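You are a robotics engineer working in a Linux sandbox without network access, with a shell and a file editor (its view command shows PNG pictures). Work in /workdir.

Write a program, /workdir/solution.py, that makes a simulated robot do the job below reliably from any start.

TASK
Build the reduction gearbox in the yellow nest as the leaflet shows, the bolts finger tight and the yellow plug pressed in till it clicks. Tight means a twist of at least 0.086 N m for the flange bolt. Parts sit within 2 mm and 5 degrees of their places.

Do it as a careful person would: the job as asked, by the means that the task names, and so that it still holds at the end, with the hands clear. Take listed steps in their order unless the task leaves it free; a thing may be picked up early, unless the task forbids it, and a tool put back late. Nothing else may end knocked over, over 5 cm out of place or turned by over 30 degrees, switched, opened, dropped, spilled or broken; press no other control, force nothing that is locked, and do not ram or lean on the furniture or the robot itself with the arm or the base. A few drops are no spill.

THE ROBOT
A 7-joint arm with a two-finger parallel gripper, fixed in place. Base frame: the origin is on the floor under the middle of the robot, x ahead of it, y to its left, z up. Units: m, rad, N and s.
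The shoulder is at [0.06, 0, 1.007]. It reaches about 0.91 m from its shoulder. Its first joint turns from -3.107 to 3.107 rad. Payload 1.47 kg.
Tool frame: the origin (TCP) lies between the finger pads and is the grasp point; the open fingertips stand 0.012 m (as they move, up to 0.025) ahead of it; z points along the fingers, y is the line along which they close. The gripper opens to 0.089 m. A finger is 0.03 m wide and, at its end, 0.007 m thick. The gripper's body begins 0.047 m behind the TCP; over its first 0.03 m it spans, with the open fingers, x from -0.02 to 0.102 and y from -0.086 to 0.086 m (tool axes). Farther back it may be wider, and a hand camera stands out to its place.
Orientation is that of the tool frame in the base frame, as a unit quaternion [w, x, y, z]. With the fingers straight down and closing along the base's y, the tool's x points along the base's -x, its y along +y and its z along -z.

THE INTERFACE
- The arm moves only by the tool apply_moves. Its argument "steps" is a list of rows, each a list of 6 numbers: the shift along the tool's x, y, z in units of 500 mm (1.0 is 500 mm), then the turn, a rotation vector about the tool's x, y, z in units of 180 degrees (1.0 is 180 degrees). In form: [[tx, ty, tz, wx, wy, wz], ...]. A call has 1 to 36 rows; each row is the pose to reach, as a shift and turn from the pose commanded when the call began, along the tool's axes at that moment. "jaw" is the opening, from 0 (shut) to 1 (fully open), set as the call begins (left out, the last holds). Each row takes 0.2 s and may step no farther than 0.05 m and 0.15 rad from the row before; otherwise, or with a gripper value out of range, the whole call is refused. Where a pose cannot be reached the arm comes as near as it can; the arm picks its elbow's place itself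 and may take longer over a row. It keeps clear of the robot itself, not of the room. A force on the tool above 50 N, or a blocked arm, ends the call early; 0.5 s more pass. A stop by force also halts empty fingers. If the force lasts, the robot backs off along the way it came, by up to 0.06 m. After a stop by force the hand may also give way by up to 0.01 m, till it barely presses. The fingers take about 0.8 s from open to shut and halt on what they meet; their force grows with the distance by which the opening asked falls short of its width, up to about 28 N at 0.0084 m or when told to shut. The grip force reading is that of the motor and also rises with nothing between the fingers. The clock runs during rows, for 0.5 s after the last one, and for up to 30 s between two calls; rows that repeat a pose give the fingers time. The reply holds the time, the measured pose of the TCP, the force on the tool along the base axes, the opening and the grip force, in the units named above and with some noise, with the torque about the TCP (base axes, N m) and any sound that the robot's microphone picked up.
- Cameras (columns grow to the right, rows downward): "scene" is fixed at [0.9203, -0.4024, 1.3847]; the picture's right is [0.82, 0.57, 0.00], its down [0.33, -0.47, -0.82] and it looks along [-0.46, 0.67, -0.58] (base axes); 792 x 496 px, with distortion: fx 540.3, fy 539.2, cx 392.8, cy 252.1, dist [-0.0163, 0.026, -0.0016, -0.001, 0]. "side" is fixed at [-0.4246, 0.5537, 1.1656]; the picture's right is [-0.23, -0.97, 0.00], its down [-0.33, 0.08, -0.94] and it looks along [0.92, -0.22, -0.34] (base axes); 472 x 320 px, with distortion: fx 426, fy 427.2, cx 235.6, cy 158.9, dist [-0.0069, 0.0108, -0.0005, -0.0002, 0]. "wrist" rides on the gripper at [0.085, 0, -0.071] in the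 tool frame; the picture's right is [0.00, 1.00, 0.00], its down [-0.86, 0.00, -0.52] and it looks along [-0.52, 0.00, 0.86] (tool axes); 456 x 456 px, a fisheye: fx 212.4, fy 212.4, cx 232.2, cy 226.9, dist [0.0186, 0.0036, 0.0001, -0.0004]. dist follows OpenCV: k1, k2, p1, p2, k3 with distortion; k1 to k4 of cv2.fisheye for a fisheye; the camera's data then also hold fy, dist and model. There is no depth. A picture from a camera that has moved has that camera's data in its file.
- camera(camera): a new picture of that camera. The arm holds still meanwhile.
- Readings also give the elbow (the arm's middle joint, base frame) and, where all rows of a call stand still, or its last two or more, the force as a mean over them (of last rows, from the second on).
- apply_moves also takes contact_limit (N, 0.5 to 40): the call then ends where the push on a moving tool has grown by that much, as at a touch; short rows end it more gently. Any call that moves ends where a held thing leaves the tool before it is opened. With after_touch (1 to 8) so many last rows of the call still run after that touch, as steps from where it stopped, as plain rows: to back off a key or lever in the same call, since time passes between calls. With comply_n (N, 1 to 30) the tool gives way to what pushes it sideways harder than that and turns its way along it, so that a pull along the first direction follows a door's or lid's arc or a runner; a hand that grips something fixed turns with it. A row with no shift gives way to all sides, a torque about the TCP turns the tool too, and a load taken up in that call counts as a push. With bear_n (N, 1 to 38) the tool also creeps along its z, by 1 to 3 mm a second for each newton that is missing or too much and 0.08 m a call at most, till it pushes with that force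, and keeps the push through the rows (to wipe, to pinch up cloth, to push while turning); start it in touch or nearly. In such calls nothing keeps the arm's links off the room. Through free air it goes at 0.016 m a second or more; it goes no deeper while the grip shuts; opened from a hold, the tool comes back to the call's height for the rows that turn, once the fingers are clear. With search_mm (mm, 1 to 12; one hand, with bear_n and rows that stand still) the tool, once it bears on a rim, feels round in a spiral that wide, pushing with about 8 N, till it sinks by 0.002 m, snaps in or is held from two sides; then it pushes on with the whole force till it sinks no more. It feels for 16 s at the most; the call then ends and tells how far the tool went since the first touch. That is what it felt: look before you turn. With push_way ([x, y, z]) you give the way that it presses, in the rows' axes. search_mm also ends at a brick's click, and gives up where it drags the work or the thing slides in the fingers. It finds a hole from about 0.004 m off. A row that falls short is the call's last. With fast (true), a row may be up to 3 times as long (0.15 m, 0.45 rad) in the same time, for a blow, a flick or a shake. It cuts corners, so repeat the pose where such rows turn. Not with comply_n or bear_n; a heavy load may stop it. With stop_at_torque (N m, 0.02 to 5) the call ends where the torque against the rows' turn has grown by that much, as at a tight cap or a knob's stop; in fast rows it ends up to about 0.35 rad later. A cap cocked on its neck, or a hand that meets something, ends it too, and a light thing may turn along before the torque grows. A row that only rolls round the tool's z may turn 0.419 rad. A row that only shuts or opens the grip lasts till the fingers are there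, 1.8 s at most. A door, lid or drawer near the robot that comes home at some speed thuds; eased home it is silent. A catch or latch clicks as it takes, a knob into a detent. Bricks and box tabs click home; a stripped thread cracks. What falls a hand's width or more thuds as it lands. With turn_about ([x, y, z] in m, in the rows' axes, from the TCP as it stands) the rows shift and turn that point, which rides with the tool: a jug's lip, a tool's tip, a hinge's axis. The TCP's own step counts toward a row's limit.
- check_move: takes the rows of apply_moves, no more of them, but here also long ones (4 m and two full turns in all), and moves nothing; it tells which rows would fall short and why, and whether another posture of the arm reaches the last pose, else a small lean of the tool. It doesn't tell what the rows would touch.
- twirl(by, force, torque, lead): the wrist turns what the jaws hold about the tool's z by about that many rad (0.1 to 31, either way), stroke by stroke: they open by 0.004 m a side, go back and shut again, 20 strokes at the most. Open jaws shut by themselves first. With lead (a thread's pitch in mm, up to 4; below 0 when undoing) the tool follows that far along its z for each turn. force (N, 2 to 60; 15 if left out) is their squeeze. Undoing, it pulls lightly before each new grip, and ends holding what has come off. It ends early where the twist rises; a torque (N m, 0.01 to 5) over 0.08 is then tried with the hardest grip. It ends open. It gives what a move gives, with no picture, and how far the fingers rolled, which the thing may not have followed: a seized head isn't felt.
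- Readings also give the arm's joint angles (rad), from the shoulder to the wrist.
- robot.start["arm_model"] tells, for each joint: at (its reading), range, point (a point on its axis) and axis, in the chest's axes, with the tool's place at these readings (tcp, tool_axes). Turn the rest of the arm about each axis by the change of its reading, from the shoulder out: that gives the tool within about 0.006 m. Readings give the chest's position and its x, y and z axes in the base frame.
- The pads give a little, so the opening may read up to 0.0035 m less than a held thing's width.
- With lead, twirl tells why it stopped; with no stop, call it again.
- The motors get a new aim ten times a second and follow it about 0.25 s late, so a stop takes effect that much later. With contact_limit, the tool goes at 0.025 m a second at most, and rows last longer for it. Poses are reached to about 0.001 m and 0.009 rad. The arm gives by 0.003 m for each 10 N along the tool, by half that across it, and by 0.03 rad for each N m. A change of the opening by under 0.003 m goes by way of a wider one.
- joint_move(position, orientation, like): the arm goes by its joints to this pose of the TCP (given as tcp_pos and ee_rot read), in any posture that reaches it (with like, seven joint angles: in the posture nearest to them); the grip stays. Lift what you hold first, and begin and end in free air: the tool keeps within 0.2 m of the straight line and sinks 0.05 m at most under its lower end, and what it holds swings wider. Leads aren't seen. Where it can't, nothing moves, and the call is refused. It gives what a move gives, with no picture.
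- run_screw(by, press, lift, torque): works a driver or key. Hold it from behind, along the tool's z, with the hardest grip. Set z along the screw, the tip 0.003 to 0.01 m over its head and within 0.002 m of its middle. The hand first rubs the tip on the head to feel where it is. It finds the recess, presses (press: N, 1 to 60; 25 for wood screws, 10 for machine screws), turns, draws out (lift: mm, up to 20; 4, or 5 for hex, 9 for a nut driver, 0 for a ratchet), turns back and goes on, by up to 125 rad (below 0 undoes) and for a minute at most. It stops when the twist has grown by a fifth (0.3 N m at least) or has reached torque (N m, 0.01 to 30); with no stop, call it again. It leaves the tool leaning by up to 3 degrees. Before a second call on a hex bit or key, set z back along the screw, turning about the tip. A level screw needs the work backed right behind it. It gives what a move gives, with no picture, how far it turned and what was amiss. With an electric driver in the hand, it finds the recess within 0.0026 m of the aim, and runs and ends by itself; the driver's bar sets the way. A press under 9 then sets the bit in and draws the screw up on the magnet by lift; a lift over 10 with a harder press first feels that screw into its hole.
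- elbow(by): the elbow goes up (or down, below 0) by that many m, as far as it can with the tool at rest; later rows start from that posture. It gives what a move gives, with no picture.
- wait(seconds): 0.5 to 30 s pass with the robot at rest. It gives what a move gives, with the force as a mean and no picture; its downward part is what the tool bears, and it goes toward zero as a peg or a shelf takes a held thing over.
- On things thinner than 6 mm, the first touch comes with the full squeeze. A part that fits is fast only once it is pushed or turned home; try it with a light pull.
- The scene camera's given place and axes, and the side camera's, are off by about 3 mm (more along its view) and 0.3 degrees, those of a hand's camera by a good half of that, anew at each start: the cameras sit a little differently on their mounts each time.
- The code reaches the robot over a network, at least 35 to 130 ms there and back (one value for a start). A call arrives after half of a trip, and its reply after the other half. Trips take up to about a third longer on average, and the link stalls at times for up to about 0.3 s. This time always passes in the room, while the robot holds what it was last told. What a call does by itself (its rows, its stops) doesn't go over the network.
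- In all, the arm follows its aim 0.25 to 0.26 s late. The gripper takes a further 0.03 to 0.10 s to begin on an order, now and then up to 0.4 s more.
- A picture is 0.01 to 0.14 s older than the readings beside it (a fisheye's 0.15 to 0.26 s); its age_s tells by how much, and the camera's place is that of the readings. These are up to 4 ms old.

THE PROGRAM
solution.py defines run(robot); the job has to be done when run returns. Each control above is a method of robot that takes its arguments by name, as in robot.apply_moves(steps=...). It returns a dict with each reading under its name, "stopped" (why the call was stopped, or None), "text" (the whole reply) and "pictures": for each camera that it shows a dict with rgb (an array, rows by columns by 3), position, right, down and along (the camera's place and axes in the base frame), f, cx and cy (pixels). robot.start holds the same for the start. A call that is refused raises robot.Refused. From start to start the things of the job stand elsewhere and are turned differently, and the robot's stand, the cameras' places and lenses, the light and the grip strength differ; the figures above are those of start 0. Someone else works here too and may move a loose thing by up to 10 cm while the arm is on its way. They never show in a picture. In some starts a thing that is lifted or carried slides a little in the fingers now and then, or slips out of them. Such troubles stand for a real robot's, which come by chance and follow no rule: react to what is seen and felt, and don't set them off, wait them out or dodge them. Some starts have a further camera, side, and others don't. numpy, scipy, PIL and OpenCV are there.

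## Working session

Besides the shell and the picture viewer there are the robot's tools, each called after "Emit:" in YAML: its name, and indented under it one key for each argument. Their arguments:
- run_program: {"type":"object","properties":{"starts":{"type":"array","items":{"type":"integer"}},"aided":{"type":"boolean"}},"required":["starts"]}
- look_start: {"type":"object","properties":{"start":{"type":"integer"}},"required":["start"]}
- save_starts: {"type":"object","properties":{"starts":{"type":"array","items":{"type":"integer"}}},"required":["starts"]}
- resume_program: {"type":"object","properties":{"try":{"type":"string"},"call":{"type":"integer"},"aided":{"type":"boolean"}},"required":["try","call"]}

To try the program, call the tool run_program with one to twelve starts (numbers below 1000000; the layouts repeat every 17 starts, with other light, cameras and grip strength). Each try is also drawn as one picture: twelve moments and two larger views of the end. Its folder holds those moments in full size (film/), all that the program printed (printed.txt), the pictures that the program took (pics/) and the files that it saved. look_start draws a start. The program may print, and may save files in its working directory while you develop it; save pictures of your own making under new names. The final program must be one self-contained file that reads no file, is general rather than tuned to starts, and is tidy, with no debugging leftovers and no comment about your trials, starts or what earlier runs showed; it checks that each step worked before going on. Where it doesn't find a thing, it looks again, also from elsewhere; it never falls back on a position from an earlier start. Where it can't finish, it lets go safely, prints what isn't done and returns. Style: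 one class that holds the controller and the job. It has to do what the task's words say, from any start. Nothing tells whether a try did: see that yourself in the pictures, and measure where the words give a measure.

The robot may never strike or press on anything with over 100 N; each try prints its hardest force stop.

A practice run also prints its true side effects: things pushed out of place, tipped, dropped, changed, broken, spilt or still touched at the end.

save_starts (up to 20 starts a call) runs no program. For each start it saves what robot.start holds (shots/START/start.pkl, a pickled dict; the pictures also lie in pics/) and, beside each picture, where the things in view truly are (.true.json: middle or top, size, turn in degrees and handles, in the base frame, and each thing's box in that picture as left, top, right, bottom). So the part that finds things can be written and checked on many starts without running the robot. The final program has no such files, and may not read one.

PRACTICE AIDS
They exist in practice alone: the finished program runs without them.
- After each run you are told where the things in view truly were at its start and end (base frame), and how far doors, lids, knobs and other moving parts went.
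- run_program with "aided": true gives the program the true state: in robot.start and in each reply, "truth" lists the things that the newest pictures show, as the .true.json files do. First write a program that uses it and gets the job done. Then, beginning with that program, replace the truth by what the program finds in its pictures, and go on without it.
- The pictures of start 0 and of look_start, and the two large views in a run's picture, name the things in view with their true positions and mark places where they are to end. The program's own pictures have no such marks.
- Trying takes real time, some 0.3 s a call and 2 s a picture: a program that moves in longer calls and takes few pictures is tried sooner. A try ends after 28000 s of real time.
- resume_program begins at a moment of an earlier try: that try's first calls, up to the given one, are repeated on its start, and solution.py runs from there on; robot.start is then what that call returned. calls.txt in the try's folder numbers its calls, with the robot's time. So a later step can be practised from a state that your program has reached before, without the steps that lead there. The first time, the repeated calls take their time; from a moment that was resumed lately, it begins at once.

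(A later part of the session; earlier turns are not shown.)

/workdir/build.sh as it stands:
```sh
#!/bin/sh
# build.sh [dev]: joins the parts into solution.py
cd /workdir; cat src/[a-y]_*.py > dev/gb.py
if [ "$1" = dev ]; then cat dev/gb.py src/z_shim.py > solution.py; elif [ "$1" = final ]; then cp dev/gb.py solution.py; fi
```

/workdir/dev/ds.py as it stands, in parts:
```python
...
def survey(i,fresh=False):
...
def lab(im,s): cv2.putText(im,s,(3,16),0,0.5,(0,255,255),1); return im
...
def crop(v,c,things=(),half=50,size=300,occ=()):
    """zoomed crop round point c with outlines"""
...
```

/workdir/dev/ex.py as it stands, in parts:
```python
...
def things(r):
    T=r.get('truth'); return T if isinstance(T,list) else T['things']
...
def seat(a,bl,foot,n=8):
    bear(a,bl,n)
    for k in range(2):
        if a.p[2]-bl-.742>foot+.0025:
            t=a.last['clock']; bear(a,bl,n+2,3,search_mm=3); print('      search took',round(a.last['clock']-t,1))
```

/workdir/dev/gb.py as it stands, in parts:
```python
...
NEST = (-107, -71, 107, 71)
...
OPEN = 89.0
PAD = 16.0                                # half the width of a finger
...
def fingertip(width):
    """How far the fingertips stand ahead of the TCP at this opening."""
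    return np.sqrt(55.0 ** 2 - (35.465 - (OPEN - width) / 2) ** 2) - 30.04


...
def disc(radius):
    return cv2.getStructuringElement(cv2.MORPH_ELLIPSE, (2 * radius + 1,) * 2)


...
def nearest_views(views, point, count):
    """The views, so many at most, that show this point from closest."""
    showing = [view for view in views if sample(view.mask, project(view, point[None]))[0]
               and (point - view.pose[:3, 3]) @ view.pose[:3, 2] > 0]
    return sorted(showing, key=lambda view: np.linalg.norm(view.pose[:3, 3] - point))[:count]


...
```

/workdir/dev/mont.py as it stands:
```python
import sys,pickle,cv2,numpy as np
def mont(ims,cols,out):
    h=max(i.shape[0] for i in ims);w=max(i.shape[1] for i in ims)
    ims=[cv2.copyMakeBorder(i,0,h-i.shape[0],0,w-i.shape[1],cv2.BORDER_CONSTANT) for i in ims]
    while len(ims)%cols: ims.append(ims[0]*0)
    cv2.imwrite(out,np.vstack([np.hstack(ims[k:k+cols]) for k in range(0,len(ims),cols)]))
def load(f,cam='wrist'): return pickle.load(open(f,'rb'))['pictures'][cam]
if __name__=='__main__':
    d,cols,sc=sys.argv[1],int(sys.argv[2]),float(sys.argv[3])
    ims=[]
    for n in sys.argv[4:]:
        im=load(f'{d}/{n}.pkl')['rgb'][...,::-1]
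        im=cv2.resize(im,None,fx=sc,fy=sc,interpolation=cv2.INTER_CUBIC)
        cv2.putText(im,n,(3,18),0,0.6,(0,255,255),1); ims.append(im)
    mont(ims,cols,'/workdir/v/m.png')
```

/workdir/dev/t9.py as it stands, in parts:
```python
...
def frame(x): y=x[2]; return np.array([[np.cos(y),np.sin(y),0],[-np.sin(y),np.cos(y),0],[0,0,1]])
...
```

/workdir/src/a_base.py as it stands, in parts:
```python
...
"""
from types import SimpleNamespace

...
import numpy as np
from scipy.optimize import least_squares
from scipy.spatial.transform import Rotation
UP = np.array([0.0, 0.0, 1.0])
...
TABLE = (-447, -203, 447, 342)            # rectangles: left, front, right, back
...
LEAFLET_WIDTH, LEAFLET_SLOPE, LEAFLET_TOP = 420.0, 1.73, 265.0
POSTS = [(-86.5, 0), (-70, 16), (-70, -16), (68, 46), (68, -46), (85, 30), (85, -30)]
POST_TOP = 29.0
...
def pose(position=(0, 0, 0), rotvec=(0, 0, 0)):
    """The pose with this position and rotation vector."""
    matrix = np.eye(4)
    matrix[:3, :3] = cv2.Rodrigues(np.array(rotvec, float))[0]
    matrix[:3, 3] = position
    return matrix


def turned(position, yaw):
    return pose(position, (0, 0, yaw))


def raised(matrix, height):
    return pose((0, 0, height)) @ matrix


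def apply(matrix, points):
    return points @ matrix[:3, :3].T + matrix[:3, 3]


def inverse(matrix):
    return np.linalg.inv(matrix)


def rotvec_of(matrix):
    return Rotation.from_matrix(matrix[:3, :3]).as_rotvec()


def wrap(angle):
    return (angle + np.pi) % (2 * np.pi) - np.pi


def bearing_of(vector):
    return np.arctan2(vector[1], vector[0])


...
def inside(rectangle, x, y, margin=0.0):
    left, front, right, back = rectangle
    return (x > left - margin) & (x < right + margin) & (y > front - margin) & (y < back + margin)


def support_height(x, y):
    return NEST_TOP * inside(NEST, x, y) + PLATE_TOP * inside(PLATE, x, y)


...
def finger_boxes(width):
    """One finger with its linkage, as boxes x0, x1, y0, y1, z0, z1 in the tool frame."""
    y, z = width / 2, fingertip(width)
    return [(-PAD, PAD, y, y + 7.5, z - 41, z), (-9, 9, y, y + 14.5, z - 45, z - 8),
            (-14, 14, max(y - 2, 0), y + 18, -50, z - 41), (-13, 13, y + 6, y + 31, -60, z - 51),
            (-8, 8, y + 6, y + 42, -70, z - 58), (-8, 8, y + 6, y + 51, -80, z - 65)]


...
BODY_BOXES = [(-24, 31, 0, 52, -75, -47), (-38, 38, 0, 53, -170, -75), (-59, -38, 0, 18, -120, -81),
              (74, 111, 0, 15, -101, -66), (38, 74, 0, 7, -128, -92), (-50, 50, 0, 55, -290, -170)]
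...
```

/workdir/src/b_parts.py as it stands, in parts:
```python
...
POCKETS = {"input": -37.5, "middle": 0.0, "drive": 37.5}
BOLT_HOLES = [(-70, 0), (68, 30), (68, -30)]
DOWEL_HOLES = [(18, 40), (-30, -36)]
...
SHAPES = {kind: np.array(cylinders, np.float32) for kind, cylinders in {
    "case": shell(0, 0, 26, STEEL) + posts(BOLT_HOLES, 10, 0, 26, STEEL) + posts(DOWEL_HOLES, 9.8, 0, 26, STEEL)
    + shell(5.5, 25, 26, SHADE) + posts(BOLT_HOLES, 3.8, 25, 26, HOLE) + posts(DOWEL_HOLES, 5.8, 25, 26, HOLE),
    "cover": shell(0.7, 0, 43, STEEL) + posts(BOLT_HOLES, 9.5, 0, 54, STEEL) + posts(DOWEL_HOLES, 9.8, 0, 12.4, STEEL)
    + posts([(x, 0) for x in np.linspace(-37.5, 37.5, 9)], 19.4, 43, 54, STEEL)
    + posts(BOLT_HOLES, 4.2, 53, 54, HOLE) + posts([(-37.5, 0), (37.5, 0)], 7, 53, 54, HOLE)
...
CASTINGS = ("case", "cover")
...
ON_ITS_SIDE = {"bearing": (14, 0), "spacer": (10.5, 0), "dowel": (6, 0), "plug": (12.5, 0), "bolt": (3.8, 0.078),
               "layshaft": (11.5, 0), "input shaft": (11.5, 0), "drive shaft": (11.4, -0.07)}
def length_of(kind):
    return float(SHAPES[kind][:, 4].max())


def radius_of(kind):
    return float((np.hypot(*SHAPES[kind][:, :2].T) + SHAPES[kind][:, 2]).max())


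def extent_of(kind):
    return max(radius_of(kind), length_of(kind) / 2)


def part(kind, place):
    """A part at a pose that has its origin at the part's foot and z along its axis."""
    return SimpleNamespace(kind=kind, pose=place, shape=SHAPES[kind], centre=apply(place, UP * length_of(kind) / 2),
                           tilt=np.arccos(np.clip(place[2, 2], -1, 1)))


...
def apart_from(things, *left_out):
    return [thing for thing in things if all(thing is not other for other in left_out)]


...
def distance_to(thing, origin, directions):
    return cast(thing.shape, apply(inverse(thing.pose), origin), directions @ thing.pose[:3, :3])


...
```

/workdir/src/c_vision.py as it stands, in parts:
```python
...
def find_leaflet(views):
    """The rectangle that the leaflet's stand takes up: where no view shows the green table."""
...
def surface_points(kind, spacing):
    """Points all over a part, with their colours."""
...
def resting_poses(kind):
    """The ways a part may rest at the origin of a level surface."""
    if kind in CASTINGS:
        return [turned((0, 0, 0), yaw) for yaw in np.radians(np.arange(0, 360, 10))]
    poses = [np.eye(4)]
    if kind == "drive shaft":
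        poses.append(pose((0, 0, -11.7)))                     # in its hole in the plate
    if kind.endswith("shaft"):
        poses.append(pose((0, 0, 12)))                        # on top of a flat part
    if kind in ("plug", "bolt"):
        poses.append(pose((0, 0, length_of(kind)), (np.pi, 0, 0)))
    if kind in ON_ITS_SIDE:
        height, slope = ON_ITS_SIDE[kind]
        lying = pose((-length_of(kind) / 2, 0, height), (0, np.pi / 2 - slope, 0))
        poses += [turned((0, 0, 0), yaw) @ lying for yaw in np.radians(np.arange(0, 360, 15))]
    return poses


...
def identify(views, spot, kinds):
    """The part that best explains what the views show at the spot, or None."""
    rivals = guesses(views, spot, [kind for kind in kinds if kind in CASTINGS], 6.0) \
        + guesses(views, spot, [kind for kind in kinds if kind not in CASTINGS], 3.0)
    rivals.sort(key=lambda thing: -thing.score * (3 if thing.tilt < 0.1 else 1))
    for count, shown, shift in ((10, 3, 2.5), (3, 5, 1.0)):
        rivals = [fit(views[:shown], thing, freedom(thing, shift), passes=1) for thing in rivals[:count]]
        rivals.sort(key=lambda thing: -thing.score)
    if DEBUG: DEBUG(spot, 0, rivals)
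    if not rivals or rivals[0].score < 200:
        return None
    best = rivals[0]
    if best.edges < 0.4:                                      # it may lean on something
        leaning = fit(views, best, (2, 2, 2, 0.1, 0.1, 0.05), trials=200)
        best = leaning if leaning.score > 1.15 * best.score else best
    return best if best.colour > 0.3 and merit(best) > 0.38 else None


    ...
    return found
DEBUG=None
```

```bash
cd /workdir && ls -la src && cat > src/d_arm.py <<'E'

# -------------------------------------------------------------------- the arm

WRIST, WRIST_OFFSET, REACH = 246.8, 76.0, 618.0
ROW_SHIFT, ROW_TURN = 44.0, 0.135         # the most that one row moves the tool


def facing(heading, lean=0.0):
    """The tool pointing down with its camera looking along the heading; a lean lifts the camera's side."""
    return turned((0, 0, 0), heading) @ pose(rotvec=(0, np.pi + lean, 0))


def swing_and_heading(tool):
    """Splits the tool's orientation into a lean from straight down (a rotation vector) and a heading."""
    across = np.cross(-UP, tool[:3, 2])
    sine = np.linalg.norm(across)
    swing = across / (sine + 1e-9) * np.arctan2(sine, -tool[2, 2])
    return swing, bearing_of(-apply(pose(rotvec=-swing), tool[:3, 0]))


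def pose_from(axes, metres):
    matrix = np.eye(4)
    matrix[:3] = np.column_stack([*axes, 1000 * np.array(metres)])
    return matrix


def arm_in(frame, start):
    """The arm's joints as seen from a frame that is given in the base frame."""
    model = start["arm_model"]
    chest = inverse(frame) @ pose_from(start["chest axes"], start["chest position"])
    axes, points = np.array(model["axis"]) @ chest[:3, :3].T, apply(chest, 1000 * np.array(model["point"]))
    return SimpleNamespace(axes=axes / np.linalg.norm(axes, axis=1, keepdims=True), points=points, shoulder=points[0],
                           tool=chest @ pose_from(model["tool_axes"], model["tcp"]), yaw=rotvec_of(chest)[2],
                           at=np.array(model["at"]), limits=np.array(model["range"]))


def shoulder_to_wrist(arm, tools):
    return tools[..., :3, 3] - WRIST * tools[..., :3, 2] - arm.shoulder


def stretch(arm, tools):
    """How far the arm has to stretch for these poses of the tool."""
    span = shoulder_to_wrist(arm, tools)
    along = (span * tools[..., :3, 2]).sum(-1)
    return np.hypot(np.sqrt((span * span).sum(-1) - along ** 2) - WRIST_OFFSET, along)


def posture(arm, tool):
    """Joint angles for the pose with the elbow on top, and whether they reach it with room to spare."""
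    azimuth = bearing_of(shoulder_to_wrist(arm, tool))
    angles = np.array([wrap(azimuth - arm.yaw), 0.4, 0, 1.6, 0, 1.1,
                       wrap(azimuth - swing_and_heading(tool)[1] + np.pi)])
    free = [0, 1, 3, 4, 5, 6]
    for _ in range(30):
        motion, axes, points = np.eye(4), [], []
        for axis, point, change in zip(arm.axes, arm.points, angles - arm.at):
            axes.append(motion[:3, :3] @ axis)
            points.append(apply(motion, point))
            turn = pose(rotvec=axis * change)
            motion = motion @ pose(point - apply(turn, point)) @ turn
        reached = motion @ arm.tool
        error = np.r_[tool[:3, 3] - reached[:3, 3], 300 * rotvec_of(tool @ inverse(reached))]
        if np.linalg.norm(error) < 1:
            break
        jacobian = np.c_[np.cross(axes, reached[:3, 3] - points), 300 * np.array(axes)].T[:, free]
        change = np.linalg.solve(jacobian.T @ jacobian + 100 * np.eye(6), jacobian.T @ error)
        angles[free] += change * min(1, 0.4 / abs(change).max())
    angles[6] = wrap(angles[6])
    spare = np.minimum(angles - arm.limits[:, 0], arm.limits[:, 1] - angles)
    return angles, np.linalg.norm(error) < 1 and (spare > (0.1, 0.1, 0, 0.1, 0.3, 0.1, 0.3)).all() and angles[5] > 0.3


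def line(start, goal, stride):
    """Rows from one pose to another, at most stride apart."""
    offset = inverse(start) @ goal
    shift, turn = offset[:3, 3], rotvec_of(offset)
    count = int(max(np.linalg.norm(shift) / stride, np.linalg.norm(turn) / ROW_TURN)) + 1
    return [start @ pose(shift * index / count, turn * index / count) for index in range(1, count + 1)]


# ------------------------------------------------------------ keeping clear

AREA = (-680, -260, 680, 360)
# A relief holds the height of the bench, a millimetre a cell, once for each of these margins round things.
MARGINS = (0, 2, 4, 6, 10, 14)
FIXED_HEADROOM = (0, 1.5, 1.5, 1.5, 1.5, 16)
LOOSE_HEADROOM = (0, 2, 4, 6, 10, 16)


def widened(heights, headroom):
    return np.array([cv2.dilate(heights, disc(margin)) + extra for margin, extra in zip(MARGINS, headroom)], np.float32)


def bare_relief(stand):
    """The relief of the bench with its fixtures, the leaflet, the wall and the benches beside it."""
    x, y = np.meshgrid(np.arange(AREA[0], AREA[2]), np.arange(AREA[1], AREA[3]))
    beside = abs(x) - TABLE[2]
    heights = [support_height(x, y), inside(stand, x, y) * ((y - stand[1]) * LEAFLET_SLOPE + 5).clip(0, LEAFLET_TOP),
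               60 * (beside > 35), 400 * (beside > 195), 2000 * (y > TABLE[3])]
    heights += [POST_TOP * (np.hypot(x - east, y - north) < 7) for east, north in POSTS]
    return widened(np.max(heights, 0).astype(np.float32), FIXED_HEADROOM)


def with_things(relief, things, headroom):
    """A copy of the relief with these things on it."""
    relief = relief.copy()
    for thing in things:
        if not hasattr(thing, "patch"):
            span = int(np.hypot(radius_of(thing.kind), length_of(thing.kind) / 2)) + MARGINS[-1] + 2
            east, north = np.round(thing.centre[:2]).astype(int) - AREA[:2]
            cells = np.s_[max(north - span, 0):north + span, max(east - span, 0):east + span]
            rows, columns = (index[cells] for index in np.indices(relief.shape[1:], sparse=False, dtype=np.int16))
            above = np.array([*thing.centre[:2], 1e5])
            sight = np.column_stack([columns.ravel() + AREA[0], rows.ravel() + AREA[1], 0 * rows.ravel()]) - above
            sight /= np.linalg.norm(sight, axis=1, keepdims=True)
            tops = above[2] + sight[:, 2] * distance_to(thing, above, sight)[0]
            thing.patch = cells, widened(tops.clip(-100).reshape(rows.shape).astype(np.float32), 0 * np.array(MARGINS))
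        cells, patch = thing.patch
        for level, extra in enumerate(headroom):
            np.maximum(relief[level][cells], patch[level] + extra, out=relief[level][cells])
    return relief


def sunk(levels, frames, points):
    """For each level of a relief and each frame, how deep the frame's points lie under the surface."""
    frames = np.asarray(frames, np.float32)
    x, y, z = np.moveaxis(frames[:, :3, :3] @ np.asarray(points, np.float32).T + frames[:, :3, 3:], 1, 0)
    rows, columns = levels.shape[1:]
    cells = (y - AREA[1] + 0.5).astype(np.int32).clip(0, rows - 1) * columns \
        + (x - AREA[0] + 0.5).astype(np.int32).clip(0, columns - 1)
    return np.array([(level.ravel()[cells] - z).max(1) for level in levels])


def room(relief, frames, points):
    """For each frame, how many of the margins round things its points stay out of."""
    return (sunk(relief[1:-1], frames, points) <= 0).sum(0)


@lru_cache(None)
def hand_points(*widths):
    """Points all over the hand, with its fingers at each of these openings."""
    points = []
    for box in BODY_BOXES + [box for width in widths for box in finger_boxes(width)]:
        spacing = 12 if box[5] <= -170 else 8 if box[5] < -45 else 5
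        ends = np.reshape(box, (3, 2))
        grid = np.stack(np.meshgrid(*[np.linspace(low, high, int((high - low) / spacing) + 2) for low, high in ends]), -1)
        points.append(grid[((grid == ends[:, 0]) | (grid == ends[:, 1])).any(-1)])
    return np.vstack([np.vstack(points), np.vstack(points) * (1, -1, 1)])


def route(relief, start, goal, turn, points, lowest):
    """Rows that take the tool over everything, from above the start to the goal or to a safe height above it.

    The way is straight, or round the front of the leaflet if that keeps it lower.
    """
    (swing, heading), (goal_swing, _) = swing_and_heading(start), swing_and_heading(goal)
    rotation = abs(turn) + np.linalg.norm(goal_swing - swing)

    def tools_at(keys):
        return [pose((x, y, z), swing + done * (goal_swing - swing)) @ facing(heading + done * turn)
                for x, y, z, done in keys]

    def resampled(keys, share):
        change = np.diff(keys, axis=0)
        rows = np.maximum(np.linalg.norm(change[:, :3], axis=1) / ROW_SHIFT, change[:, 3] * rotation / ROW_TURN)
        rows = np.r_[0, np.cumsum(rows + 1e-6)]
        marks = np.linspace(0, rows[-1], int(rows[-1] / share) + 2)
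        return np.column_stack([np.interp(marks, rows, column) for column in keys.T])

    (x0, y0), (x1, y1) = start[:2, 3], goal[:2, 3]
    ways = []
    for corners in ([], [(x0, min(y0, 0), 0, 0), (x1, min(y1, 0), 0, 1)]):
        keys = resampled(np.array([(x0, y0, 0, 0), *corners, (x1, y1, 0, 1)]), 0.3)
        needed = sunk(relief[-1:], tools_at(keys), points)[0]
        hover = max(needed[-1], goal[2, 3])
        needed = maximum_filter1d(np.r_[max(needed[0], start[2, 3]), needed[1:-1], hover], 5).clip(lowest)
        keys[:, 2] = np.minimum(np.maximum.accumulate(needed), np.maximum.accumulate(needed[::-1])[::-1])
        ways.append((len(keys) + needed.max() / 2, len(corners), keys, hover))
    _, _, keys, hover = min(ways, key=lambda way: way[:2])
    across, end = tools_at(resampled(keys, 1.0)), raised(goal, hover - goal[2, 3])
    return line(start, across[0], 16) + across + across[-1:] + line(across[-1], end, 30)
E
sed -i 's/^from types import SimpleNamespace/from functools import lru_cache\nfrom types import SimpleNamespace/; s/^from scipy.optimize import least_squares/from scipy.ndimage import maximum_filter1d\nfrom scipy.optimize import least_squares/' src/a_base.py && sed -n 1,20p src/a_base.py
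```

```text
total 52
drwxr-xr-x  2 agent agent  4096 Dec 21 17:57 .
drwxr-xr-x 10 agent agent  4096 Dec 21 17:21 ..
-rw-r--r--  1 agent agent 12855 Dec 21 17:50 a_base.py
-rw-r--r--  1 agent agent  5760 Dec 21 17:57 b_parts.py
-rw-r--r--  1 agent agent 19895 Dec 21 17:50 c_vision.py
"""Builds the reduction gearbox in the yellow nest.

Lengths are millimetres and poses are 4x4 matrices. Most of the work is done in
the bench frame: its origin is on the table under the middle of the nest, x runs
along the table to the right, y away from the robot and z up.
"""
from functools import lru_cache
from types import SimpleNamespace

import cv2
import numpy as np
from scipy.ndimage import maximum_filter1d
from scipy.optimize import least_squares
from scipy.spatial.transform import Rotation

UP = np.array([0.0, 0.0, 1.0])

# ------------------------------------------------------------------ the bench

TABLE_HEIGHT = 730.0
```

```bash
cd /workdir && cat > src/e_planning.py <<'E'

# --------------------------------------------------------------- the leaflet


def step(name, kind, place, foot, tips, slack=0.0, spins=72):
    """One step of the leaflet: the part's foot goes to this place and height in the case.

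    tips is how far above its foot the fingertips have to stay, slack how far short of its
    seat the fingers may have to leave it, spins in how many ways it may be turned.
    """
    return SimpleNamespace(name=name, kind=kind, seat=pose((*place, foot)), tips=tips, slack=slack, spins=spins)


INPUT, MIDDLE, DRIVE = ((POCKETS[name], 0) for name in ("input", "middle", "drive"))
STEPS = [step("the case", "case", MIDDLE, 0, 3),
         *[step("a lower bearing", "bearing", place, 14, 8, slack=5.5, spins=2) for place in (INPUT, MIDDLE, DRIVE)],
         step("the drive shaft", "drive shaft", DRIVE, 14, 22),
         step("the drive shaft's gear", "gear", DRIVE, 29, 6),
         step("the spacer", "spacer", DRIVE, 41, 5),
         step("the layshaft", "layshaft", MIDDLE, 14, 30),
         step("the layshaft's gear", "gear", MIDDLE, 45, 3),
         step("the input shaft", "input shaft", INPUT, 14, 46),
         *[step("an upper bearing", "bearing", place, foot, 3) for place, foot in ((DRIVE, 59), (MIDDLE, 59), (INPUT, 60))],
         *[step("a dowel", "dowel", place, 14, 14) for place in DOWEL_HOLES],
         step("the cover", "cover", MIDDLE, 26, 14),
         *[step("a bolt", "bolt", place, 25.2, 57) for place in BOLT_HOLES],
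         step("the plug", "plug", MIDDLE, 74, 8)]

# ------------------------------------------------------------ planning a move

MAX_LEAN = np.radians(66)
LEANS = np.radians([0, *(sign * angle for angle in (10, 20, *range(25, 66, 5), 90, 125, 135, 145) for sign in (1, -1))])
CASTING_GRIPS = {"case": ((18, 7.7, 18), 83.5), "cover": ((12, 0, 34), 67.0)}     # where the pads bear, and the width
REVERSIBLE = ("bearing", "gear", "spacer", "dowel")
ROOM_WORTH = np.array([-np.inf, 0, 5, 7.5, 9])


@lru_cache(None)
def body_points(kind):
    return surface_points(kind, 8.0 if kind in CASTINGS else 3.0)[0]


def round_holds(kind, lean):
    """Holds on a round part at one lean of the tool to its axis; see holds_on."""
    length = length_of(kind)
    level = np.arange(0.5, length + 0.2)
    _, _, radius, bottom, top, _ = SHAPES[kind].T
    profile = (radius * ((level[:, None] >= bottom - 0.2) & (level[:, None] <= top + 0.2))).max(1)
    chord = np.array([0, -0.5, 0.5, -0.85, 0.85])[:, None]
    east, up = (grid.ravel() for grid in np.meshgrid(np.arange(-18, 18.1, 1.5),
                                                     np.arange(-14, length + 14, 1 if length < 30 else 2)))
    sideways, upward = chord * profile - east[:, None, None], level - up[:, None, None]
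    across = upward * np.sin(lean) - sideways * np.cos(lean)
    behind = upward * np.cos(lean) + sideways * np.sin(lean)
    half = (profile * np.sqrt(1 - chord ** 2) * ((abs(across) < PAD + 1.5) & (behind > -1.5))).max((1, 2))
    bearing = (abs(across[:, 0]) < PAD - 1.5) & (behind[:, 0] > 0) & (behind[:, 0] < 40) & (profile > half[:, None] - 0.35)
    contact = bearing.sum(1)
    offset = (across[:, 0] * bearing).sum(1) / contact.clip(1)
    height = (level * bearing).sum(1) / contact.clip(1)
    quality = contact.clip(0, 12) - 0.25 * abs(offset) - 0.04 * abs(height - 0.65 * length)
    usable = (contact >= 3) & ((behind * (abs(across) < 42)).max((1, 2)) < 66)
    return np.column_stack([0 * up + lean, 0 * up, east, 0 * up, up, 2 * half, contact, offset, quality])[usable]


@lru_cache(None)
def holds_on(kind):
    """The ways to hold a part, in its own frame.

    Each has the fingertips' pose, the width held, the length of the contact and a quality.
    Holds of one family differ only a little.
    """
    if kind in CASTINGS:
        spot, width = CASTING_GRIPS[kind]
        table = np.array([(lean, spin, *(spot + 8 * facing(spin, lean)[:3, 2]), width, 12, 0, 12)
                          for lean in LEANS[abs(LEANS) < 0.75] for spin in (0, np.pi)])
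    else:
        table = np.vstack([round_holds(kind, lean) for lean in LEANS])
    lean, spin, _, _, _, width, contact, offset, quality = table.T
    tips = np.tile(np.eye(4), (len(table), 1, 1))
    tips[:, :3, :3], tips[:, :3, 3] = Rotation.from_euler("ZY", np.c_[spin, np.pi + lean]).as_matrix(), table[:, 2:5]
    family = np.unique(np.c_[lean, spin, np.digitize(offset, (-6, 6))], axis=0, return_inverse=True)[1].ravel()
    return SimpleNamespace(tips=tips, width=width, contact=contact, quality=quality, family=family)


def ranked_holds(kind, ends, least_contact):
    """The best hold of each family that keeps the fingertips above the floor at both ends of a move."""
    holds = holds_on(kind)
    worth = np.where(holds.contact >= least_contact, holds.quality, -np.inf)
    for places, floor in ends:
        up, base = places[:2, 2, :3].T, places[:2, 2, 3]
        lean = np.arccos((-holds.tips[:, :3, 2] @ up).clip(-1, 1))
        lowest = base + holds.tips[:, :3, 3] @ up - PAD * abs(holds.tips[:, :3, 0] @ up)
        lean = np.where((lowest > floor - 0.01) & (lean < MAX_LEAN), lean, np.inf).min(1)
        worth = worth - 1.0 * (lean > 0.05) - 3 * lean
    order = np.argsort(-worth)[:np.isfinite(worth).sum()]
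    widest = 0 if kind in CASTINGS else 2 * radius_of(kind) + 5
    for index in order[np.sort(np.unique(holds.family[order], return_index=True)[1])]:
        width = round(holds.width[index])
        yield SimpleNamespace(tool=holds.tips[index] @ pose((0, 0, -fingertip(width))), width=width, worth=worth[index],
                              approach=min(max(width + 10, widest), OPEN), release=min(max(width + 7, widest), OPEN))


def end_for_end(kind, place):
    return place @ pose((0, 0, length_of(kind)), (0, np.pi, 0))


def alike(kind, place, count=72):
    """The poses in which the part looks the same as at this one and has its y axis level."""
    if kind in CASTINGS:
        return place[None]
    if abs(place[2, 2]) > 0.95:
        return np.array([place @ turned((0, 0, 0), 2 * np.pi * index / count) for index in range(count)])
    places = [place @ turned((0, 0, 0), bearing_of(place[2]) + spin) for spin in (0, np.pi)]
    return np.array(places + [end_for_end(kind, other) for other in places if kind in REVERSIBLE])


def best_place(site, relief, places, tool, widths, slack=0.0):
    """Of these poses of a part, the one that suits the hand best, and its worth; None if none will do."""
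    tools = places @ tool
    span = shoulder_to_wrist(site.arm, tools)
    able = (tools[:, 2, 2] < -np.cos(MAX_LEAN)) & (np.hypot(*span[:, :2].T) > 230) \
        & (stretch(site.arm, tools) < REACH) & (stretch(site.arm, raised(tools, 110)) < REACH + 8)
    if not able.any():
        return None
    places, tools, span = places[able], tools[able], span[able]
    twist = wrap(bearing_of(span.T) - bearing_of(tools[:, :2, 1].T) - np.pi / 2)
    worth = ROOM_WORTH[room(relief, raised(tools, slack), hand_points(*widths))] - 0.5 * abs(twist) - (abs(twist) > 2.3)
    for failed in site.failed:
        worth -= 4 * (np.linalg.norm((tools - failed) * (40, 40, 40, 1), axis=(1, 2)) < 20)
    for index in np.argsort(-worth)[:min(12, np.isfinite(worth).sum())]:
        if posture(site.arm, tools[index])[1]:
            return places[index], worth[index]
    return None


def covers(upper, lower):
    """Whether one thing rests on the other or hangs over it."""
    if upper.centre[2] <= lower.centre[2] or np.linalg.norm(upper.centre - lower.centre) > 130:
        return False
    above = lower.centre + 1e5 * UP
    sight = apply(lower.pose, body_points(lower.kind)) - above
    distance = np.linalg.norm(sight, axis=1)
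    return (distance_to(upper, above, sight / distance[:, None])[0] < distance - 3).any()


def plan(site, thing, others, targets, tips=1.5, slack=0.0, least_contact=3):
    """The best way to pick the thing up and hold it at one of the target poses, or None."""
    if not len(targets) or any(covers(other, thing) for other in others):
        return None
    relief, starts = with_things(site.relief, others, LOOSE_HEADROOM), alike(thing.kind, thing.pose)
    foot = apply(targets[0], body_points(thing.kind))[:, 2].min() if targets[0, 2, 2] < 0.95 else targets[0, 2, 3]
    best = None
    for hold in ranked_holds(thing.kind, [(starts, support_height(*thing.centre[:2]) + 1.5), (targets, foot + tips)],
                             least_contact):
        if best and best.pick_worth > hold.worth + ROOM_WORTH[-1] - 1.5:
            break
        start = best_place(site, relief, starts, hold.tool, (hold.approach, hold.width))
        target = start and best_place(site, relief, targets, hold.tool, (hold.release, hold.width), slack)
        if target and (not best or hold.worth + start[1] + target[1] / 2 > best.worth):
            best = SimpleNamespace(thing=thing, hold=hold, start=start[0], target=target[0],
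                                   pick_worth=hold.worth + start[1], worth=hold.worth + start[1] + target[1] / 2)
    return best


def plan_step(site, thing, others, todo, seat):
    """A move that takes the thing straight to its seat. Of lying parts, only bolts go that way."""
    if thing.tilt > 0.3 and thing.kind != "bolt":
        return None
    move = plan(site, thing, others, alike(thing.kind, seat, todo.spins), todo.tips, todo.slack)
    if move and abs(move.hold.tool[2, 2]) < 0.999:
        move = plan(site, thing, others, alike(thing.kind, seat, todo.spins), todo.tips, todo.slack, least_contact=6)
    return move


def free_spots(site, thing, others, radius):
    """Roomy places on the table within easy reach, the best first."""
    x, y = np.meshgrid(np.arange(AREA[0], AREA[2]), np.arange(AREA[1], AREA[3]))
    bare = (with_things(site.relief[:1], others + [thing], (0,))[0] < 1) & inside(TABLE, x, y, -15)
    spare = cv2.distanceTransform(bare.astype(np.uint8), cv2.DIST_L2, 5)[::10, ::10] - radius
    x, y = x[::10, ::10], y[::10, ::10]
    away = np.hypot(x - site.arm.shoulder[0], y - site.arm.shoulder[1])
    worth = spare.clip(None, 50) - 0.02 * (np.hypot(x, y) + np.hypot(x - thing.centre[0], y - thing.centre[1]))
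    worth[(spare < 12) | (away < 320) | (away > 660)] = -np.inf
    spots = []
    while len(spots) < 8 and np.isfinite(worth.max()):
        spots.append(np.array([x.flat[worth.argmax()], y.flat[worth.argmax()], 0.0]))
        worth[np.hypot(x - spots[-1][0], y - spots[-1][1]) < 50] = -np.inf
    return spots


def standing_at(spots):
    return np.array([turned(spot, yaw) for spot in spots for yaw in np.radians(np.arange(0, 360, 10))])


def plan_parking(site, thing, others, obstacles):
    """A move that stands the thing on a free spot, or else lays it so that it can be stood up next."""
    spots = free_spots(site, thing, others, radius_of(thing.kind))
    move = plan(site, thing, obstacles, standing_at(spots[:2])) or plan(site, thing, obstacles, standing_at(spots[2:]))
    if move or thing.tilt < 0.3 or thing.kind not in ON_ITS_SIDE:
        return move
    for spot in free_spots(site, thing, others, extent_of(thing.kind)):
        lying = part(thing.kind, turned(spot, bearing_of(site.arm.shoulder - spot)) @ on_its_side(thing.kind))
        if plan(site, lying, others, standing_at([spot])):
            move = plan(site, thing, obstacles, alike(thing.kind, lying.pose))
            if move:
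                return move
    return None


def in_the_way(site, move, others):
    """Those of the other things that hinder a move."""
    tools, empty = np.array([move.start, move.target]) @ move.hold.tool, np.full_like(site.relief, -100)
    points = hand_points(move.hold.approach, move.hold.width)
    return [other for other in others if covers(other, move.thing)
            or room(with_things(empty, [other], LOOSE_HEADROOM), tools, points).min() < 2]


def next_move(site, loose, todo, seat):
    """The move to make next for a step of the leaflet, and whether it is the one to the seat.

    The nest is cleared first. A part that can't go straight to its seat is stood on a free
    spot, and things that hinder it are put aside.
    """
    def parking(thing):
        others = apart_from(loose, thing)
        return plan_parking(site, thing, others, others)

    def making_way(move):
        return next(filter(None, map(parking, in_the_way(site, move, apart_from(loose, move.thing)))), None)

    wanted = sorted((thing for thing in loose if thing.kind == todo.kind),
                    key=lambda thing: np.linalg.norm(thing.centre - site.arm.shoulder))
    on_nest = [thing for thing in apart_from(loose, *wanted) if inside(NEST, *thing.centre[:2])]
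    move = next(filter(None, map(parking, sorted(on_nest, key=lambda thing: -thing.centre[2]))), None)
    if move:
        return move, False
    moves = list(filter(None, (plan_step(site, thing, apart_from(loose, thing), todo, seat) for thing in wanted)))
    if moves:
        return max(moves, key=lambda move: move.worth + 5 * inside(NEST, *move.thing.centre[:2])), True
    for thing in wanted:
        unhindered = plan_step(site, thing, [], todo, seat)
        move = unhindered and making_way(unhindered) or parking(thing)
        if not move:
            unhindered = plan_parking(site, thing, apart_from(loose, thing), [])
            move = unhindered and making_way(unhindered)
        if move:
            return move, False
    return None, False
E
python3 - <<'E'
import re
p='/workdir/src/c_vision.py'; s=open(p).read()
s=s.replace('''        height, slope = ON_ITS_SIDE[kind]
        lying = pose((-length_of(kind) / 2, 0, height), (0, np.pi / 2 - slope, 0))
        poses += [turned((0, 0, 0), yaw) @ lying for yaw in np.radians(np.arange(0, 360, 15))]''','''        poses += [turned((0, 0, 0), yaw) @ on_its_side(kind) for yaw in np.radians(np.arange(0, 360, 15))]''')
s=s.replace("    if DEBUG: DEBUG(spot, 0, rivals)\n","").replace("DEBUG=None\n","").replace("DEBUG=None","")
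open(p,'w').write(s)
p='/workdir/src/b_parts.py'; s=open(p).read()
s=s.replace('''def part(kind, place):''','''def on_its_side(kind):
    """The pose of a part that lies at the origin with its top toward x."""
    height, slope = ON_ITS_SIDE[kind]
    return pose((-length_of(kind) / 2, 0, height), (0, np.pi / 2 - slope, 0))


def part(kind, place):''')
open(p,'w').write(s)
E
./build.sh
cat > dev/t34.py <<'E'
from ds import *
def site_of(i):
    F,m,V=survey(i); st=pickle.load(open(f'/workdir/shots/{i}/start.pkl','rb'))
    bare=bare_relief(find_leaflet(V)); return SimpleNamespace(arm=arm_in(F,st),relief=bare,bare=bare,failed=[])
def show(site,mv):
    a,b=mv.start@mv.hold.tool,mv.target@mv.hold.tool
    tip=mv.hold.tool@pose((0,0,fingertip(mv.hold.width)))
    return '%s(%.0f,%.0f) lean%.0f/%.0f tip(%.0f,%.0f) w%.1f'%(mv.thing.kind[:6],*mv.thing.centre[:2],np.degrees(np.arccos(-a[2,2].clip(-1,1))),np.degrees(np.arccos(-b[2,2].clip(-1,1))),tip[0,3],tip[2,3],mv.worth)
def play(site,loose,verbose):
    built=[]; case=pose((0,0,12)); out=[]; n=0
    for todo in STEPS:
        for k in range(8):
            mv,final=next_move(site,loose,todo,case@todo.seat); n+=1
            if mv is None: return out+['FAIL '+todo.name+str([(t.centre.round(),round(t.tilt,1)) for t in loose if t.kind==todo.kind])],n
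            if verbose or not final or abs(mv.hold.tool[2,2])<.999 or mv.worth<8: out.append(('' if final else 'PARK ')+show(site,mv)+('' if final else '->(%.0f,%.0f)'%tuple(mv.target[:2,3])))
            loose=apart_from(loose,mv.thing)
            if final: built.append(part(todo.kind,mv.target)); site.relief=with_things(site.bare,built,FIXED_HEADROOM); break
            loose.append(part(mv.thing.kind,mv.target))
        else: return out+['LOOP '+todo.name],n
    return out,n
if __name__=='__main__':
  for i in map(int,sys.argv[2:]):
    site=site_of(i); t=time.time(); loose=[part(k,p) for k,p in pickle.load(open(f'data/found{i}.pkl','rb'))]
    out,n=play(site,loose,sys.argv[1]=='v'); print(i,'%d moves %.0fs'%(n,time.time()-t),' | '.join(out),flush=True)
E
OMP_NUM_THREADS=1 timeout 500 python3 dev/t34.py v 6
```

```text
6 10 moves 9s PARK laysha(78,60) lean0/0 tip(-8,16) w21.4->(320,110) | case(-259,-142) lean0/0 tip(18,10) w24.0 | PARK bearin(-31,-139) lean0/0 tip(0,2) w23.5->(-200,-120) | PARK bearin(269,-165) lean0/0 tip(0,2) w23.3->(-60,-130) | PARK bearin(-60,-130) lean0/0 tip(0,2) w23.5->(-280,-110) | PARK bearin(-200,-120) lean0/0 tip(0,2) w23.4->(-270,110) | PARK bearin(266,-113) lean0/0 tip(0,2) w23.4->(-200,-120) | PARK bearin(-200,-120) lean0/0 tip(0,2) w23.4->(-130,-130) | PARK bearin(-130,-130) lean0/0 tip(0,2) w23.5->(-50,-130) | PARK bearin(-50,-130) lean0/0 tip(0,2) w23.5->(-200,-120) | LOOP a lower bearing
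```

```bash
cd /workdir && sed -i 's/slack=5.5, spins=2/slack=6.0, spins=2/; s/contact.clip(0, 12)/contact.clip(0, 10)/; s/width, 12, 0, 12)/width, 10, 0, 10)/' src/e_planning.py && ./build.sh && OMP_NUM_THREADS=1 timeout 500 python3 dev/t34.py v 6
```

```text
6 21 moves 6s PARK laysha(78,60) lean0/0 tip(0,34) w23.4->(320,110) | case(-259,-142) lean0/0 tip(18,10) w22.0 | bearin(269,-165) lean0/0 tip(0,8) w17.0 | bearin(-31,-139) lean0/0 tip(0,8) w17.0 | bearin(266,-113) lean0/0 tip(0,8) w16.9 | drive (317,19) lean0/0 tip(0,46) w23.4 | gear(-416,-17) lean0/0 tip(0,6) w19.4 | spacer(106,-138) lean0/0 tip(0,5) w19.0 | laysha(320,110) lean0/0 tip(0,34) w23.0 | gear(-416,-119) lean0/0 tip(0,3) w22.2 | input (339,-95) lean0/0 tip(0,48) w23.1 | bearin(381,-148) lean0/0 tip(0,3) w21.5 | bearin(433,28) lean0/0 tip(0,3) w21.3 | bearin(126,100) lean0/0 tip(0,3) w19.4 | dowel(221,-100) lean0/0 tip(-8,14) w17.7 | dowel(117,-97) lean0/0 tip(6,14) w16.8 | cover(-278,-6) lean0/0 tip(12,26) w21.9 | bolt(40,-82) lean0/0 tip(0,64) w19.4 | bolt(420,-97) lean0/0 tip(0,64) w19.6 | bolt(174,89) lean0/0 tip(0,64) w19.6 | plug(-134,69) lean0/0 tip(0,8) w20.7
```

```bash
cd /workdir && (OMP_NUM_THREADS=1 timeout 560 python3 dev/t34.py q 0 1 2 3 4 5 6 7 8 > /tmp/a.txt 2>&1 & OMP_NUM_THREADS=1 timeout 560 python3 dev/t34.py q 9 10 11 12 13 14 15 16 > /tmp/b.txt 2>&1; wait; cat /tmp/a.txt /tmp/b.txt)
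```

```text
0 22 moves 8s PARK input (-17,-13) lean0/0 tip(0,48) w23.4->(-290,-30) | drive (317,19) lean20/20 tip(-3,54) w19.2 | gear(-369,84) lean20/20 tip(-14,9) w13.8 | bearin(126,81) lean10/10 tip(3,6) w14.7 | dowel(85,85) lean10/10 tip(-9,17) w12.1 | PARK dowel(275,73) lean25/25 tip(3,9) w16.6->(100,-130) | bolt(380,-81) lean10/10 tip(0,64) w16.4 | bolt(207,80) lean20/20 tip(2,66) w13.0
1 22 moves 5s PARK input (68,-63) lean0/0 tip(0,48) w23.4->(-360,0) | PARK dowel(-0,-5) lean0/0 tip(0,6) w23.5->(40,-120) | gear(-382,142) lean25/25 tip(-12,10) w13.6 | bearin(92,93) lean10/10 tip(-3,6) w14.2
2 22 moves 6s PARK dowel(13,-59) lean0/0 tip(0,6) w23.5->(190,-120) | gear(-296,153) lean25/25 tip(-12,10) w13.5 | bearin(286,109) lean10/10 tip(3,6) w14.7 | bearin(274,184) lean30/30 tip(-12,11) w12.1 | PARK dowel(328,-57) lean50/50 tip(3,14) w-2.1->(270,-110)
3 22 moves 5s PARK dowel(41,26) lean0/0 tip(0,6) w23.0->(200,-110) | laysha(368,86) lean20/20 tip(2,36) w18.0 | gear(-380,-15) lean25/25 tip(-12,10) w13.6 | bearin(275,108) lean10/10 tip(-3,6) w15.7 | PARK dowel(-19,102) lean20/20 tip(2,12) w16.8->(60,-130) | cover(-246,49) lean25/25 tip(9,27) w17.2 | bolt(89,81) lean10/10 tip(0,64) w16.4
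4 2 moves 0s PARK input (50,68) lean0/0 tip(0,48) w23.4->(-170,30) | FAIL the case[(array([-135., -108.,   13.]), np.float64(0.0))]
5 22 moves 3s PARK input (-38,-34) lean0/0 tip(0,48) w23.4->(50,-130) | PARK dowel(48,35) lean0/0 tip(6,6) w20.0->(250,120) | plug(-57,96) lean10/10 tip(-3,11) w15.3
6 21 moves 3s PARK laysha(78,60) lean0/0 tip(0,34) w23.4->(320,110)
7 21 moves 4s PARK dowel(11,-50) lean0/0 tip(0,6) w23.5->(-300,-40) | spacer(-380,34) lean10/10 tip(2,8) w14.8 | bearin(321,190) lean35/35 tip(-12,13) w10.6
8 21 moves 3s PARK input (60,-34) lean0/0 tip(0,48) w23.4->(70,-130) | spacer(-395,98) lean20/20 tip(-8,11) w13.1 | gear(-367,171) lean30/30 tip(-12,11) w13.0
9 21 moves 6s PARK input (-37,28) lean0/0 tip(0,48) w23.4->(-30,-130)
10 19 moves 7s PARK cover(-49,-135) lean0/0 tip(12,26) w22.8->(-210,-30) | PARK bearin(153,-117) lean0/0 tip(6,2) w19.7->(-170,70) | PARK bolt(184,-165) lean0/0 tip(0,64) w19.6->(20,-130) | PARK laysha(185,-123) lean40/50 tip(2,16) w12.1->(330,-120) | bearin(277,174) lean10/10 tip(3,6) w14.8 | FAIL a dowel[(array([138., -69.,   6.]), np.float64(1.6))]
11 20 moves 4s gear(-340,129) lean20/20 tip(-14,9) w13.9 | bearin(-22,87) lean10/10 tip(-9,6) w13.7
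12 21 moves 3s PARK laysha(54,-110) lean25/65 tip(-3,20) w13.6->(-160,-110) | cover(-305,177) lean20/20 tip(15,26) w9.0
13 21 moves 4s PARK dowel(-18,-59) lean0/0 tip(0,6) w23.5->(70,-130) | gear(-343,162) lean10/10 tip(-3,6) w16.4 | bearin(380,89) lean10/10 tip(-3,6) w15.7 | bearin(245,170) lean20/20 tip(-14,9) w12.8 | plug(-95,91) lean10/10 tip(9,11) w11.0
14 21 moves 4s PARK dowel(-17,-40) lean0/0 tip(0,6) w23.5->(-170,-30) | gear(-393,139) lean20/20 tip(-14,9) w13.8 | bearin(70,86) lean10/10 tip(-9,6) w13.9
15 11 moves 5s PARK laysha(-12,-21) lean0/0 tip(0,34) w23.4->(-210,80) | FAIL the input shaft[(array([441., -45.,  12.]), np.float64(1.6))]
16 21 moves 5s PARK dowel(57,-35) lean0/0 tip(-8,6) w12.1->(180,-110) | input (257,160) lean10/10 tip(-2,54) w20.0
```

```bash
cd /workdir && cat > dev/t35.py <<'E'
from ds import *
ims=[]
for i,c in ((4,(-135,-108,10)),(10,(138,-69,6)),(15,(441,-45,12)),(2,(328,-57,10))):
    F,m,V=survey(i); loose=[part(k,p) for k,p in pickle.load(open(f'data/found{i}.pkl','rb'))]
    th=min(loose,key=lambda t:np.linalg.norm(t.centre-c)); print(i,th.kind,th.pose[:3].round(2).tolist())
    for v in nearest_views(V,np.array(c,float),2): ims.append(lab(crop(v,np.array(c,float),[th],half=110,size=330),str(i)))
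mont(ims,4,'v/m.png')
E
python3 dev/t35.py
```

```text
4 case [[0.77, 0.64, 0.0, -134.82], [-0.64, 0.77, 0.0, -108.29], [0.0, 0.0, 1.0, 0.0]]
10 dowel [[0.0, 0.18, 0.98, 127.22], [-0.0, 0.98, -0.18, -66.58], [-1.0, 0.0, 0.0, 6.0]]
15 input shaft [[0.0, -0.09, 1.0, 397.53], [0.0, 1.0, 0.09, -49.3], [-1.0, 0.0, 0.0, 11.5]]
2 dowel [[1.0, 0.0, 0.0, 328.07], [0.0, 1.0, 0.0, -57.0], [0.0, 0.0, 1.0, 0.0]]
```

View /workdir/v/m.png

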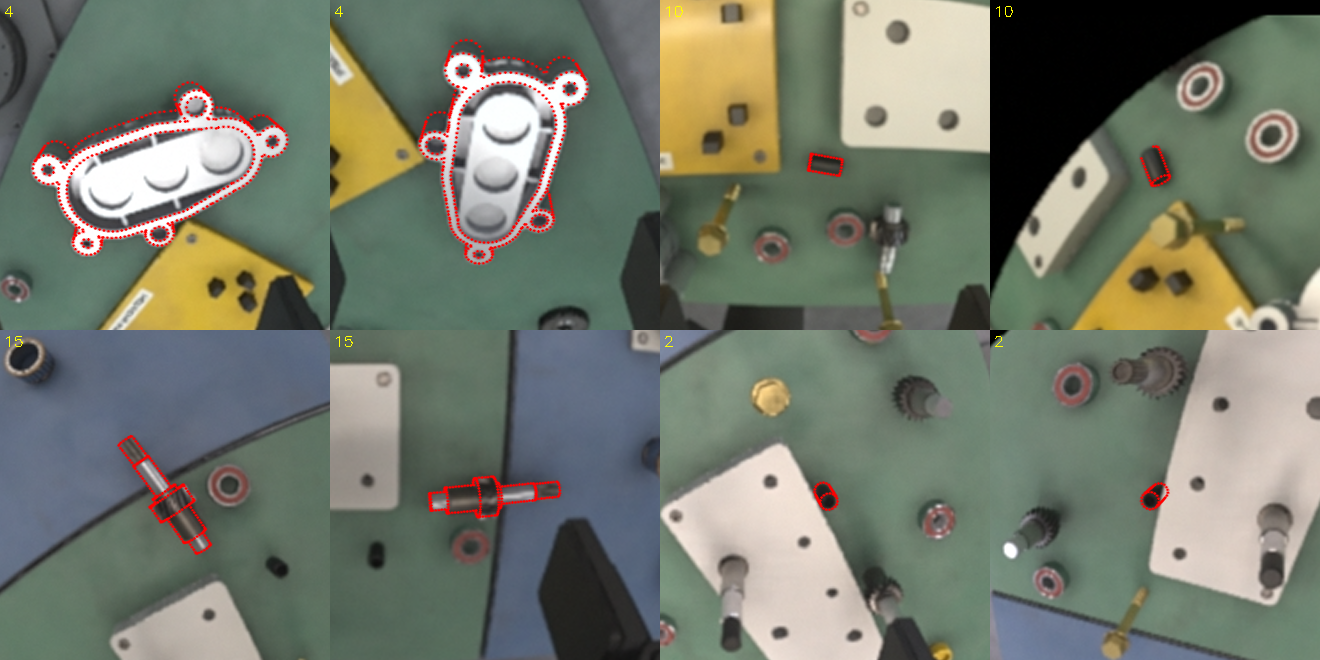

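```bash
cd /workdir && python3 - <<'E'
p='/workdir/src/e_planning.py'; s=open(p).read()
s=s.replace('''CASTING_GRIPS = {"case": ((18, 7.7, 18), 83.5), "cover": ((12, 0, 34), 67.0)}     # where the pads bear, and the width''',
'''# Where the pads bear on a casting (x, y, z) and how wide it is there, the best first.
CASTING_GRIPS = {"case": [(18, 7.7, 18, 83.5), (18, 7.7, 23, 83.5)], "cover": [(12, 0, 34, 67)]}''')
s=s.replace('''    return np.column_stack([0 * up + lean, 0 * up, east, 0 * up, up, 2 * half, contact, offset, quality])[usable]''',
'''    variant = np.digitize(offset, (-11, -6, 6, 11))
    return np.column_stack([0 * up + lean, 0 * up, variant, east, 0 * up, up, 2 * half, contact, quality])[usable]''')
s=s.replace('''        spot, width = CASTING_GRIPS[kind]
        table = np.array([(lean, spin, *(spot + 8 * facing(spin, lean)[:3, 2]), width, 10, 0, 10)
                          for lean in LEANS[abs(LEANS) < 0.75] for spin in (0, np.pi)])''',
'''        table = np.array([(lean, spin, rank, *(grip[:3] + 8 * facing(spin, lean)[:3, 2]), grip[3], 10, 10 - rank)
                          for rank, grip in enumerate(CASTING_GRIPS[kind])
                          for lean in LEANS[abs(LEANS) < 0.75] for spin in (0, np.pi)])''')
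s=s.replace("lean, spin, _, _, _, width, contact, offset, quality = table.T","lean, spin, _, _, _, _, width, contact, quality = table.T")
s=s.replace(".as_matrix(), table[:, 2:5]",".as_matrix(), table[:, 3:6]")
s=s.replace("np.unique(np.c_[lean, spin, np.digitize(offset, (-6, 6))], axis=0,","np.unique(table[:, :3], axis=0,")
s=s.replace("worth = spare.clip(None, 50) - 0.02 * (np.hypot(x, y) + np.hypot(x - thing.centre[0], y - thing.centre[1]))",
"worth = spare.clip(None, 45) - 0.02 * (np.hypot(x, y) + np.hypot(x - thing.centre[0], y - thing.centre[1])\n                                           + 2 * abs(away - 460))")
open(p,'w').write(s)
p='/workdir/src/d_arm.py'; s=open(p).read()
s=s.replace("60 * (beside > 35)","60 * (beside > 80)")
open(p,'w').write(s)
E
./build.sh; cat > dev/t36.py <<'E'
from t34 import *
site=site_of(10); loose=[part(k,p) for k,p in pickle.load(open('data/found10.pkl','rb'))]
d=[t for t in loose if t.kind=='dowel' and t.tilt>1][0]
spots=free_spots(site,d,[],11); print(spots[:3])
lying=part('dowel',turned(spots[0],bearing_of(site.arm.shoulder-spots[0]))@on_its_side('dowel'))
for h in ranked_holds('dowel',[(alike('dowel',lying.pose),1.5),(standing_at(spots[:1]),1.5)],3):
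    tip=h.tool@pose((0,0,fingertip(h.width)))
    a=best_place(site,site.relief,alike('dowel',lying.pose),h.tool,(h.approach,h.width)); b=best_place(site,site.relief,standing_at(spots[:1]),h.tool,(h.release,h.width))
    print(np.degrees(np.arctan2(-tip[0,2],-tip[2,2])).round(),tip[:3,3],round(h.worth,1),a and a[1],b and b[1], sunk(site.relief,alike('dowel',lying.pose)@h.tool,hand_points(h.approach,h.width))[1])
print(plan(site,d,[],alike('dowel',lying.pose)) is not None)
E
python3 dev/t36.py
```

```text
[array([ 190., -110.,    0.]), array([ 110., -130.,    0.]), array([  60., -130.,    0.])]
-25.0 [-10.5   0.    9. ] -3.1 None 8.985907348791873 [184.38  -0.46  15.44 184.38]
25.0 [10.5  0.   9. ] -3.1 None 8.50524480423345 [ 47.21 184.38 184.38  68.91]
30.0 [10.5  0.  10. ] -5.2 None 8.523811188376383 [ 35.71 206.72 206.72  57.41]
-30.0 [-10.5   0.   10. ] -5.2 None 8.986434485010223 [206.72  -1.1    4.87 206.72]
35.0 [ 9.  0. 11.] -5.9 None 8.617433072071863 [ 25.32 226.05 226.05  47.02]
-35.0 [-9.  0. 11.] -5.9 None 8.696187603981624 [226.05  -0.34  -0.34 226.05]
True
```

```bash
cd /workdir && python3 - <<'E'
p='/workdir/src/e_planning.py'; s=open(p).read()
a=s.index("    for spot in free_spots(site, thing, others, extent_of(thing.kind)):"); b=s.index("def in_the_way")
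s=s[:a]+'''    lying = [part(thing.kind, turned(spot, bearing_of(site.arm.shoulder - spot) + yaw) @ on_its_side(thing.kind))
             for spot in free_spots(site, thing, others, extent_of(thing.kind)) for yaw in (0, -0.6, 0.6, -1.2, 1.2)]
    sequels = filter(None, (plan(site, laid, others, standing_at([laid.centre * (1, 1, 0)])) for laid in lying))
    moves = (plan(site, thing, obstacles, alike(thing.kind, sequel.thing.pose))
             for sequel in sorted(sequels, key=lambda sequel: -sequel.worth))
    return next(filter(None, moves), None)


'''+s[b:]
open(p,'w').write(s)
E
./build.sh; (OMP_NUM_THREADS=1 timeout 560 python3 dev/t34.py q 2 4 15 > /tmp/a.txt 2>&1 & OMP_NUM_THREADS=1 timeout 560 python3 dev/t34.py q 10 12 16 > /tmp/b.txt 2>&1; wait; cat /tmp/a.txt /tmp/b.txt)
```

```text
2 21 moves 7s PARK dowel(13,-59) lean0/0 tip(0,6) w23.5->(180,-130) | gear(-296,153) lean25/25 tip(-12,10) w13.5 | bearin(286,109) lean10/10 tip(3,6) w14.7 | bearin(274,184) lean30/30 tip(-12,11) w12.1
4 21 moves 4s PARK input (50,68) lean0/0 tip(0,48) w23.4->(-170,10) | gear(-387,137) lean25/25 tip(-12,10) w13.5 | bearin(291,242) lean10/10 tip(3,6) w14.7 | cover(-288,179) lean20/20 tip(15,26) w13.9
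15 18 moves 19s PARK laysha(-12,-21) lean0/0 tip(0,34) w23.4->(-70,-130) | PARK input (441,-45) lean0/0 tip(-2,64) w21.0->(-195,-56) | PARK input (-190,-100) lean30/60 tip(2,64) w15.7->(-120,-130) | bearin(123,-35) lean35/35 tip(10,13) w5.7 | FAIL a dowel[(array([-52., 100.,   6.]), np.float64(1.6))]
10 25 moves 19s PARK bearin(153,-117) lean0/0 tip(6,2) w19.7->(260,-130) | PARK laysha(185,-123) lean0/0 tip(3,22) w22.3->(-160,80) | PARK laysha(-180,60) lean25/65 tip(-3,20) w14.9->(-170,-40) | bearin(277,174) lean10/10 tip(3,6) w14.8 | PARK dowel(138,-69) lean0/0 tip(-2,20) w11.8->(-177,-48) | PARK dowel(-170,-40) lean65/25 tip(-10,9) w9.5->(-160,-100)
12 21 moves 3s PARK laysha(54,-110) lean25/65 tip(-3,20) w13.7->(-170,-60) | cover(-305,177) lean20/20 tip(15,26) w9.0
16 21 moves 4s PARK dowel(57,-35) lean0/0 tip(-12,6) w16.1->(170,-110) | input (257,160) lean10/10 tip(-2,54) w20.0
```

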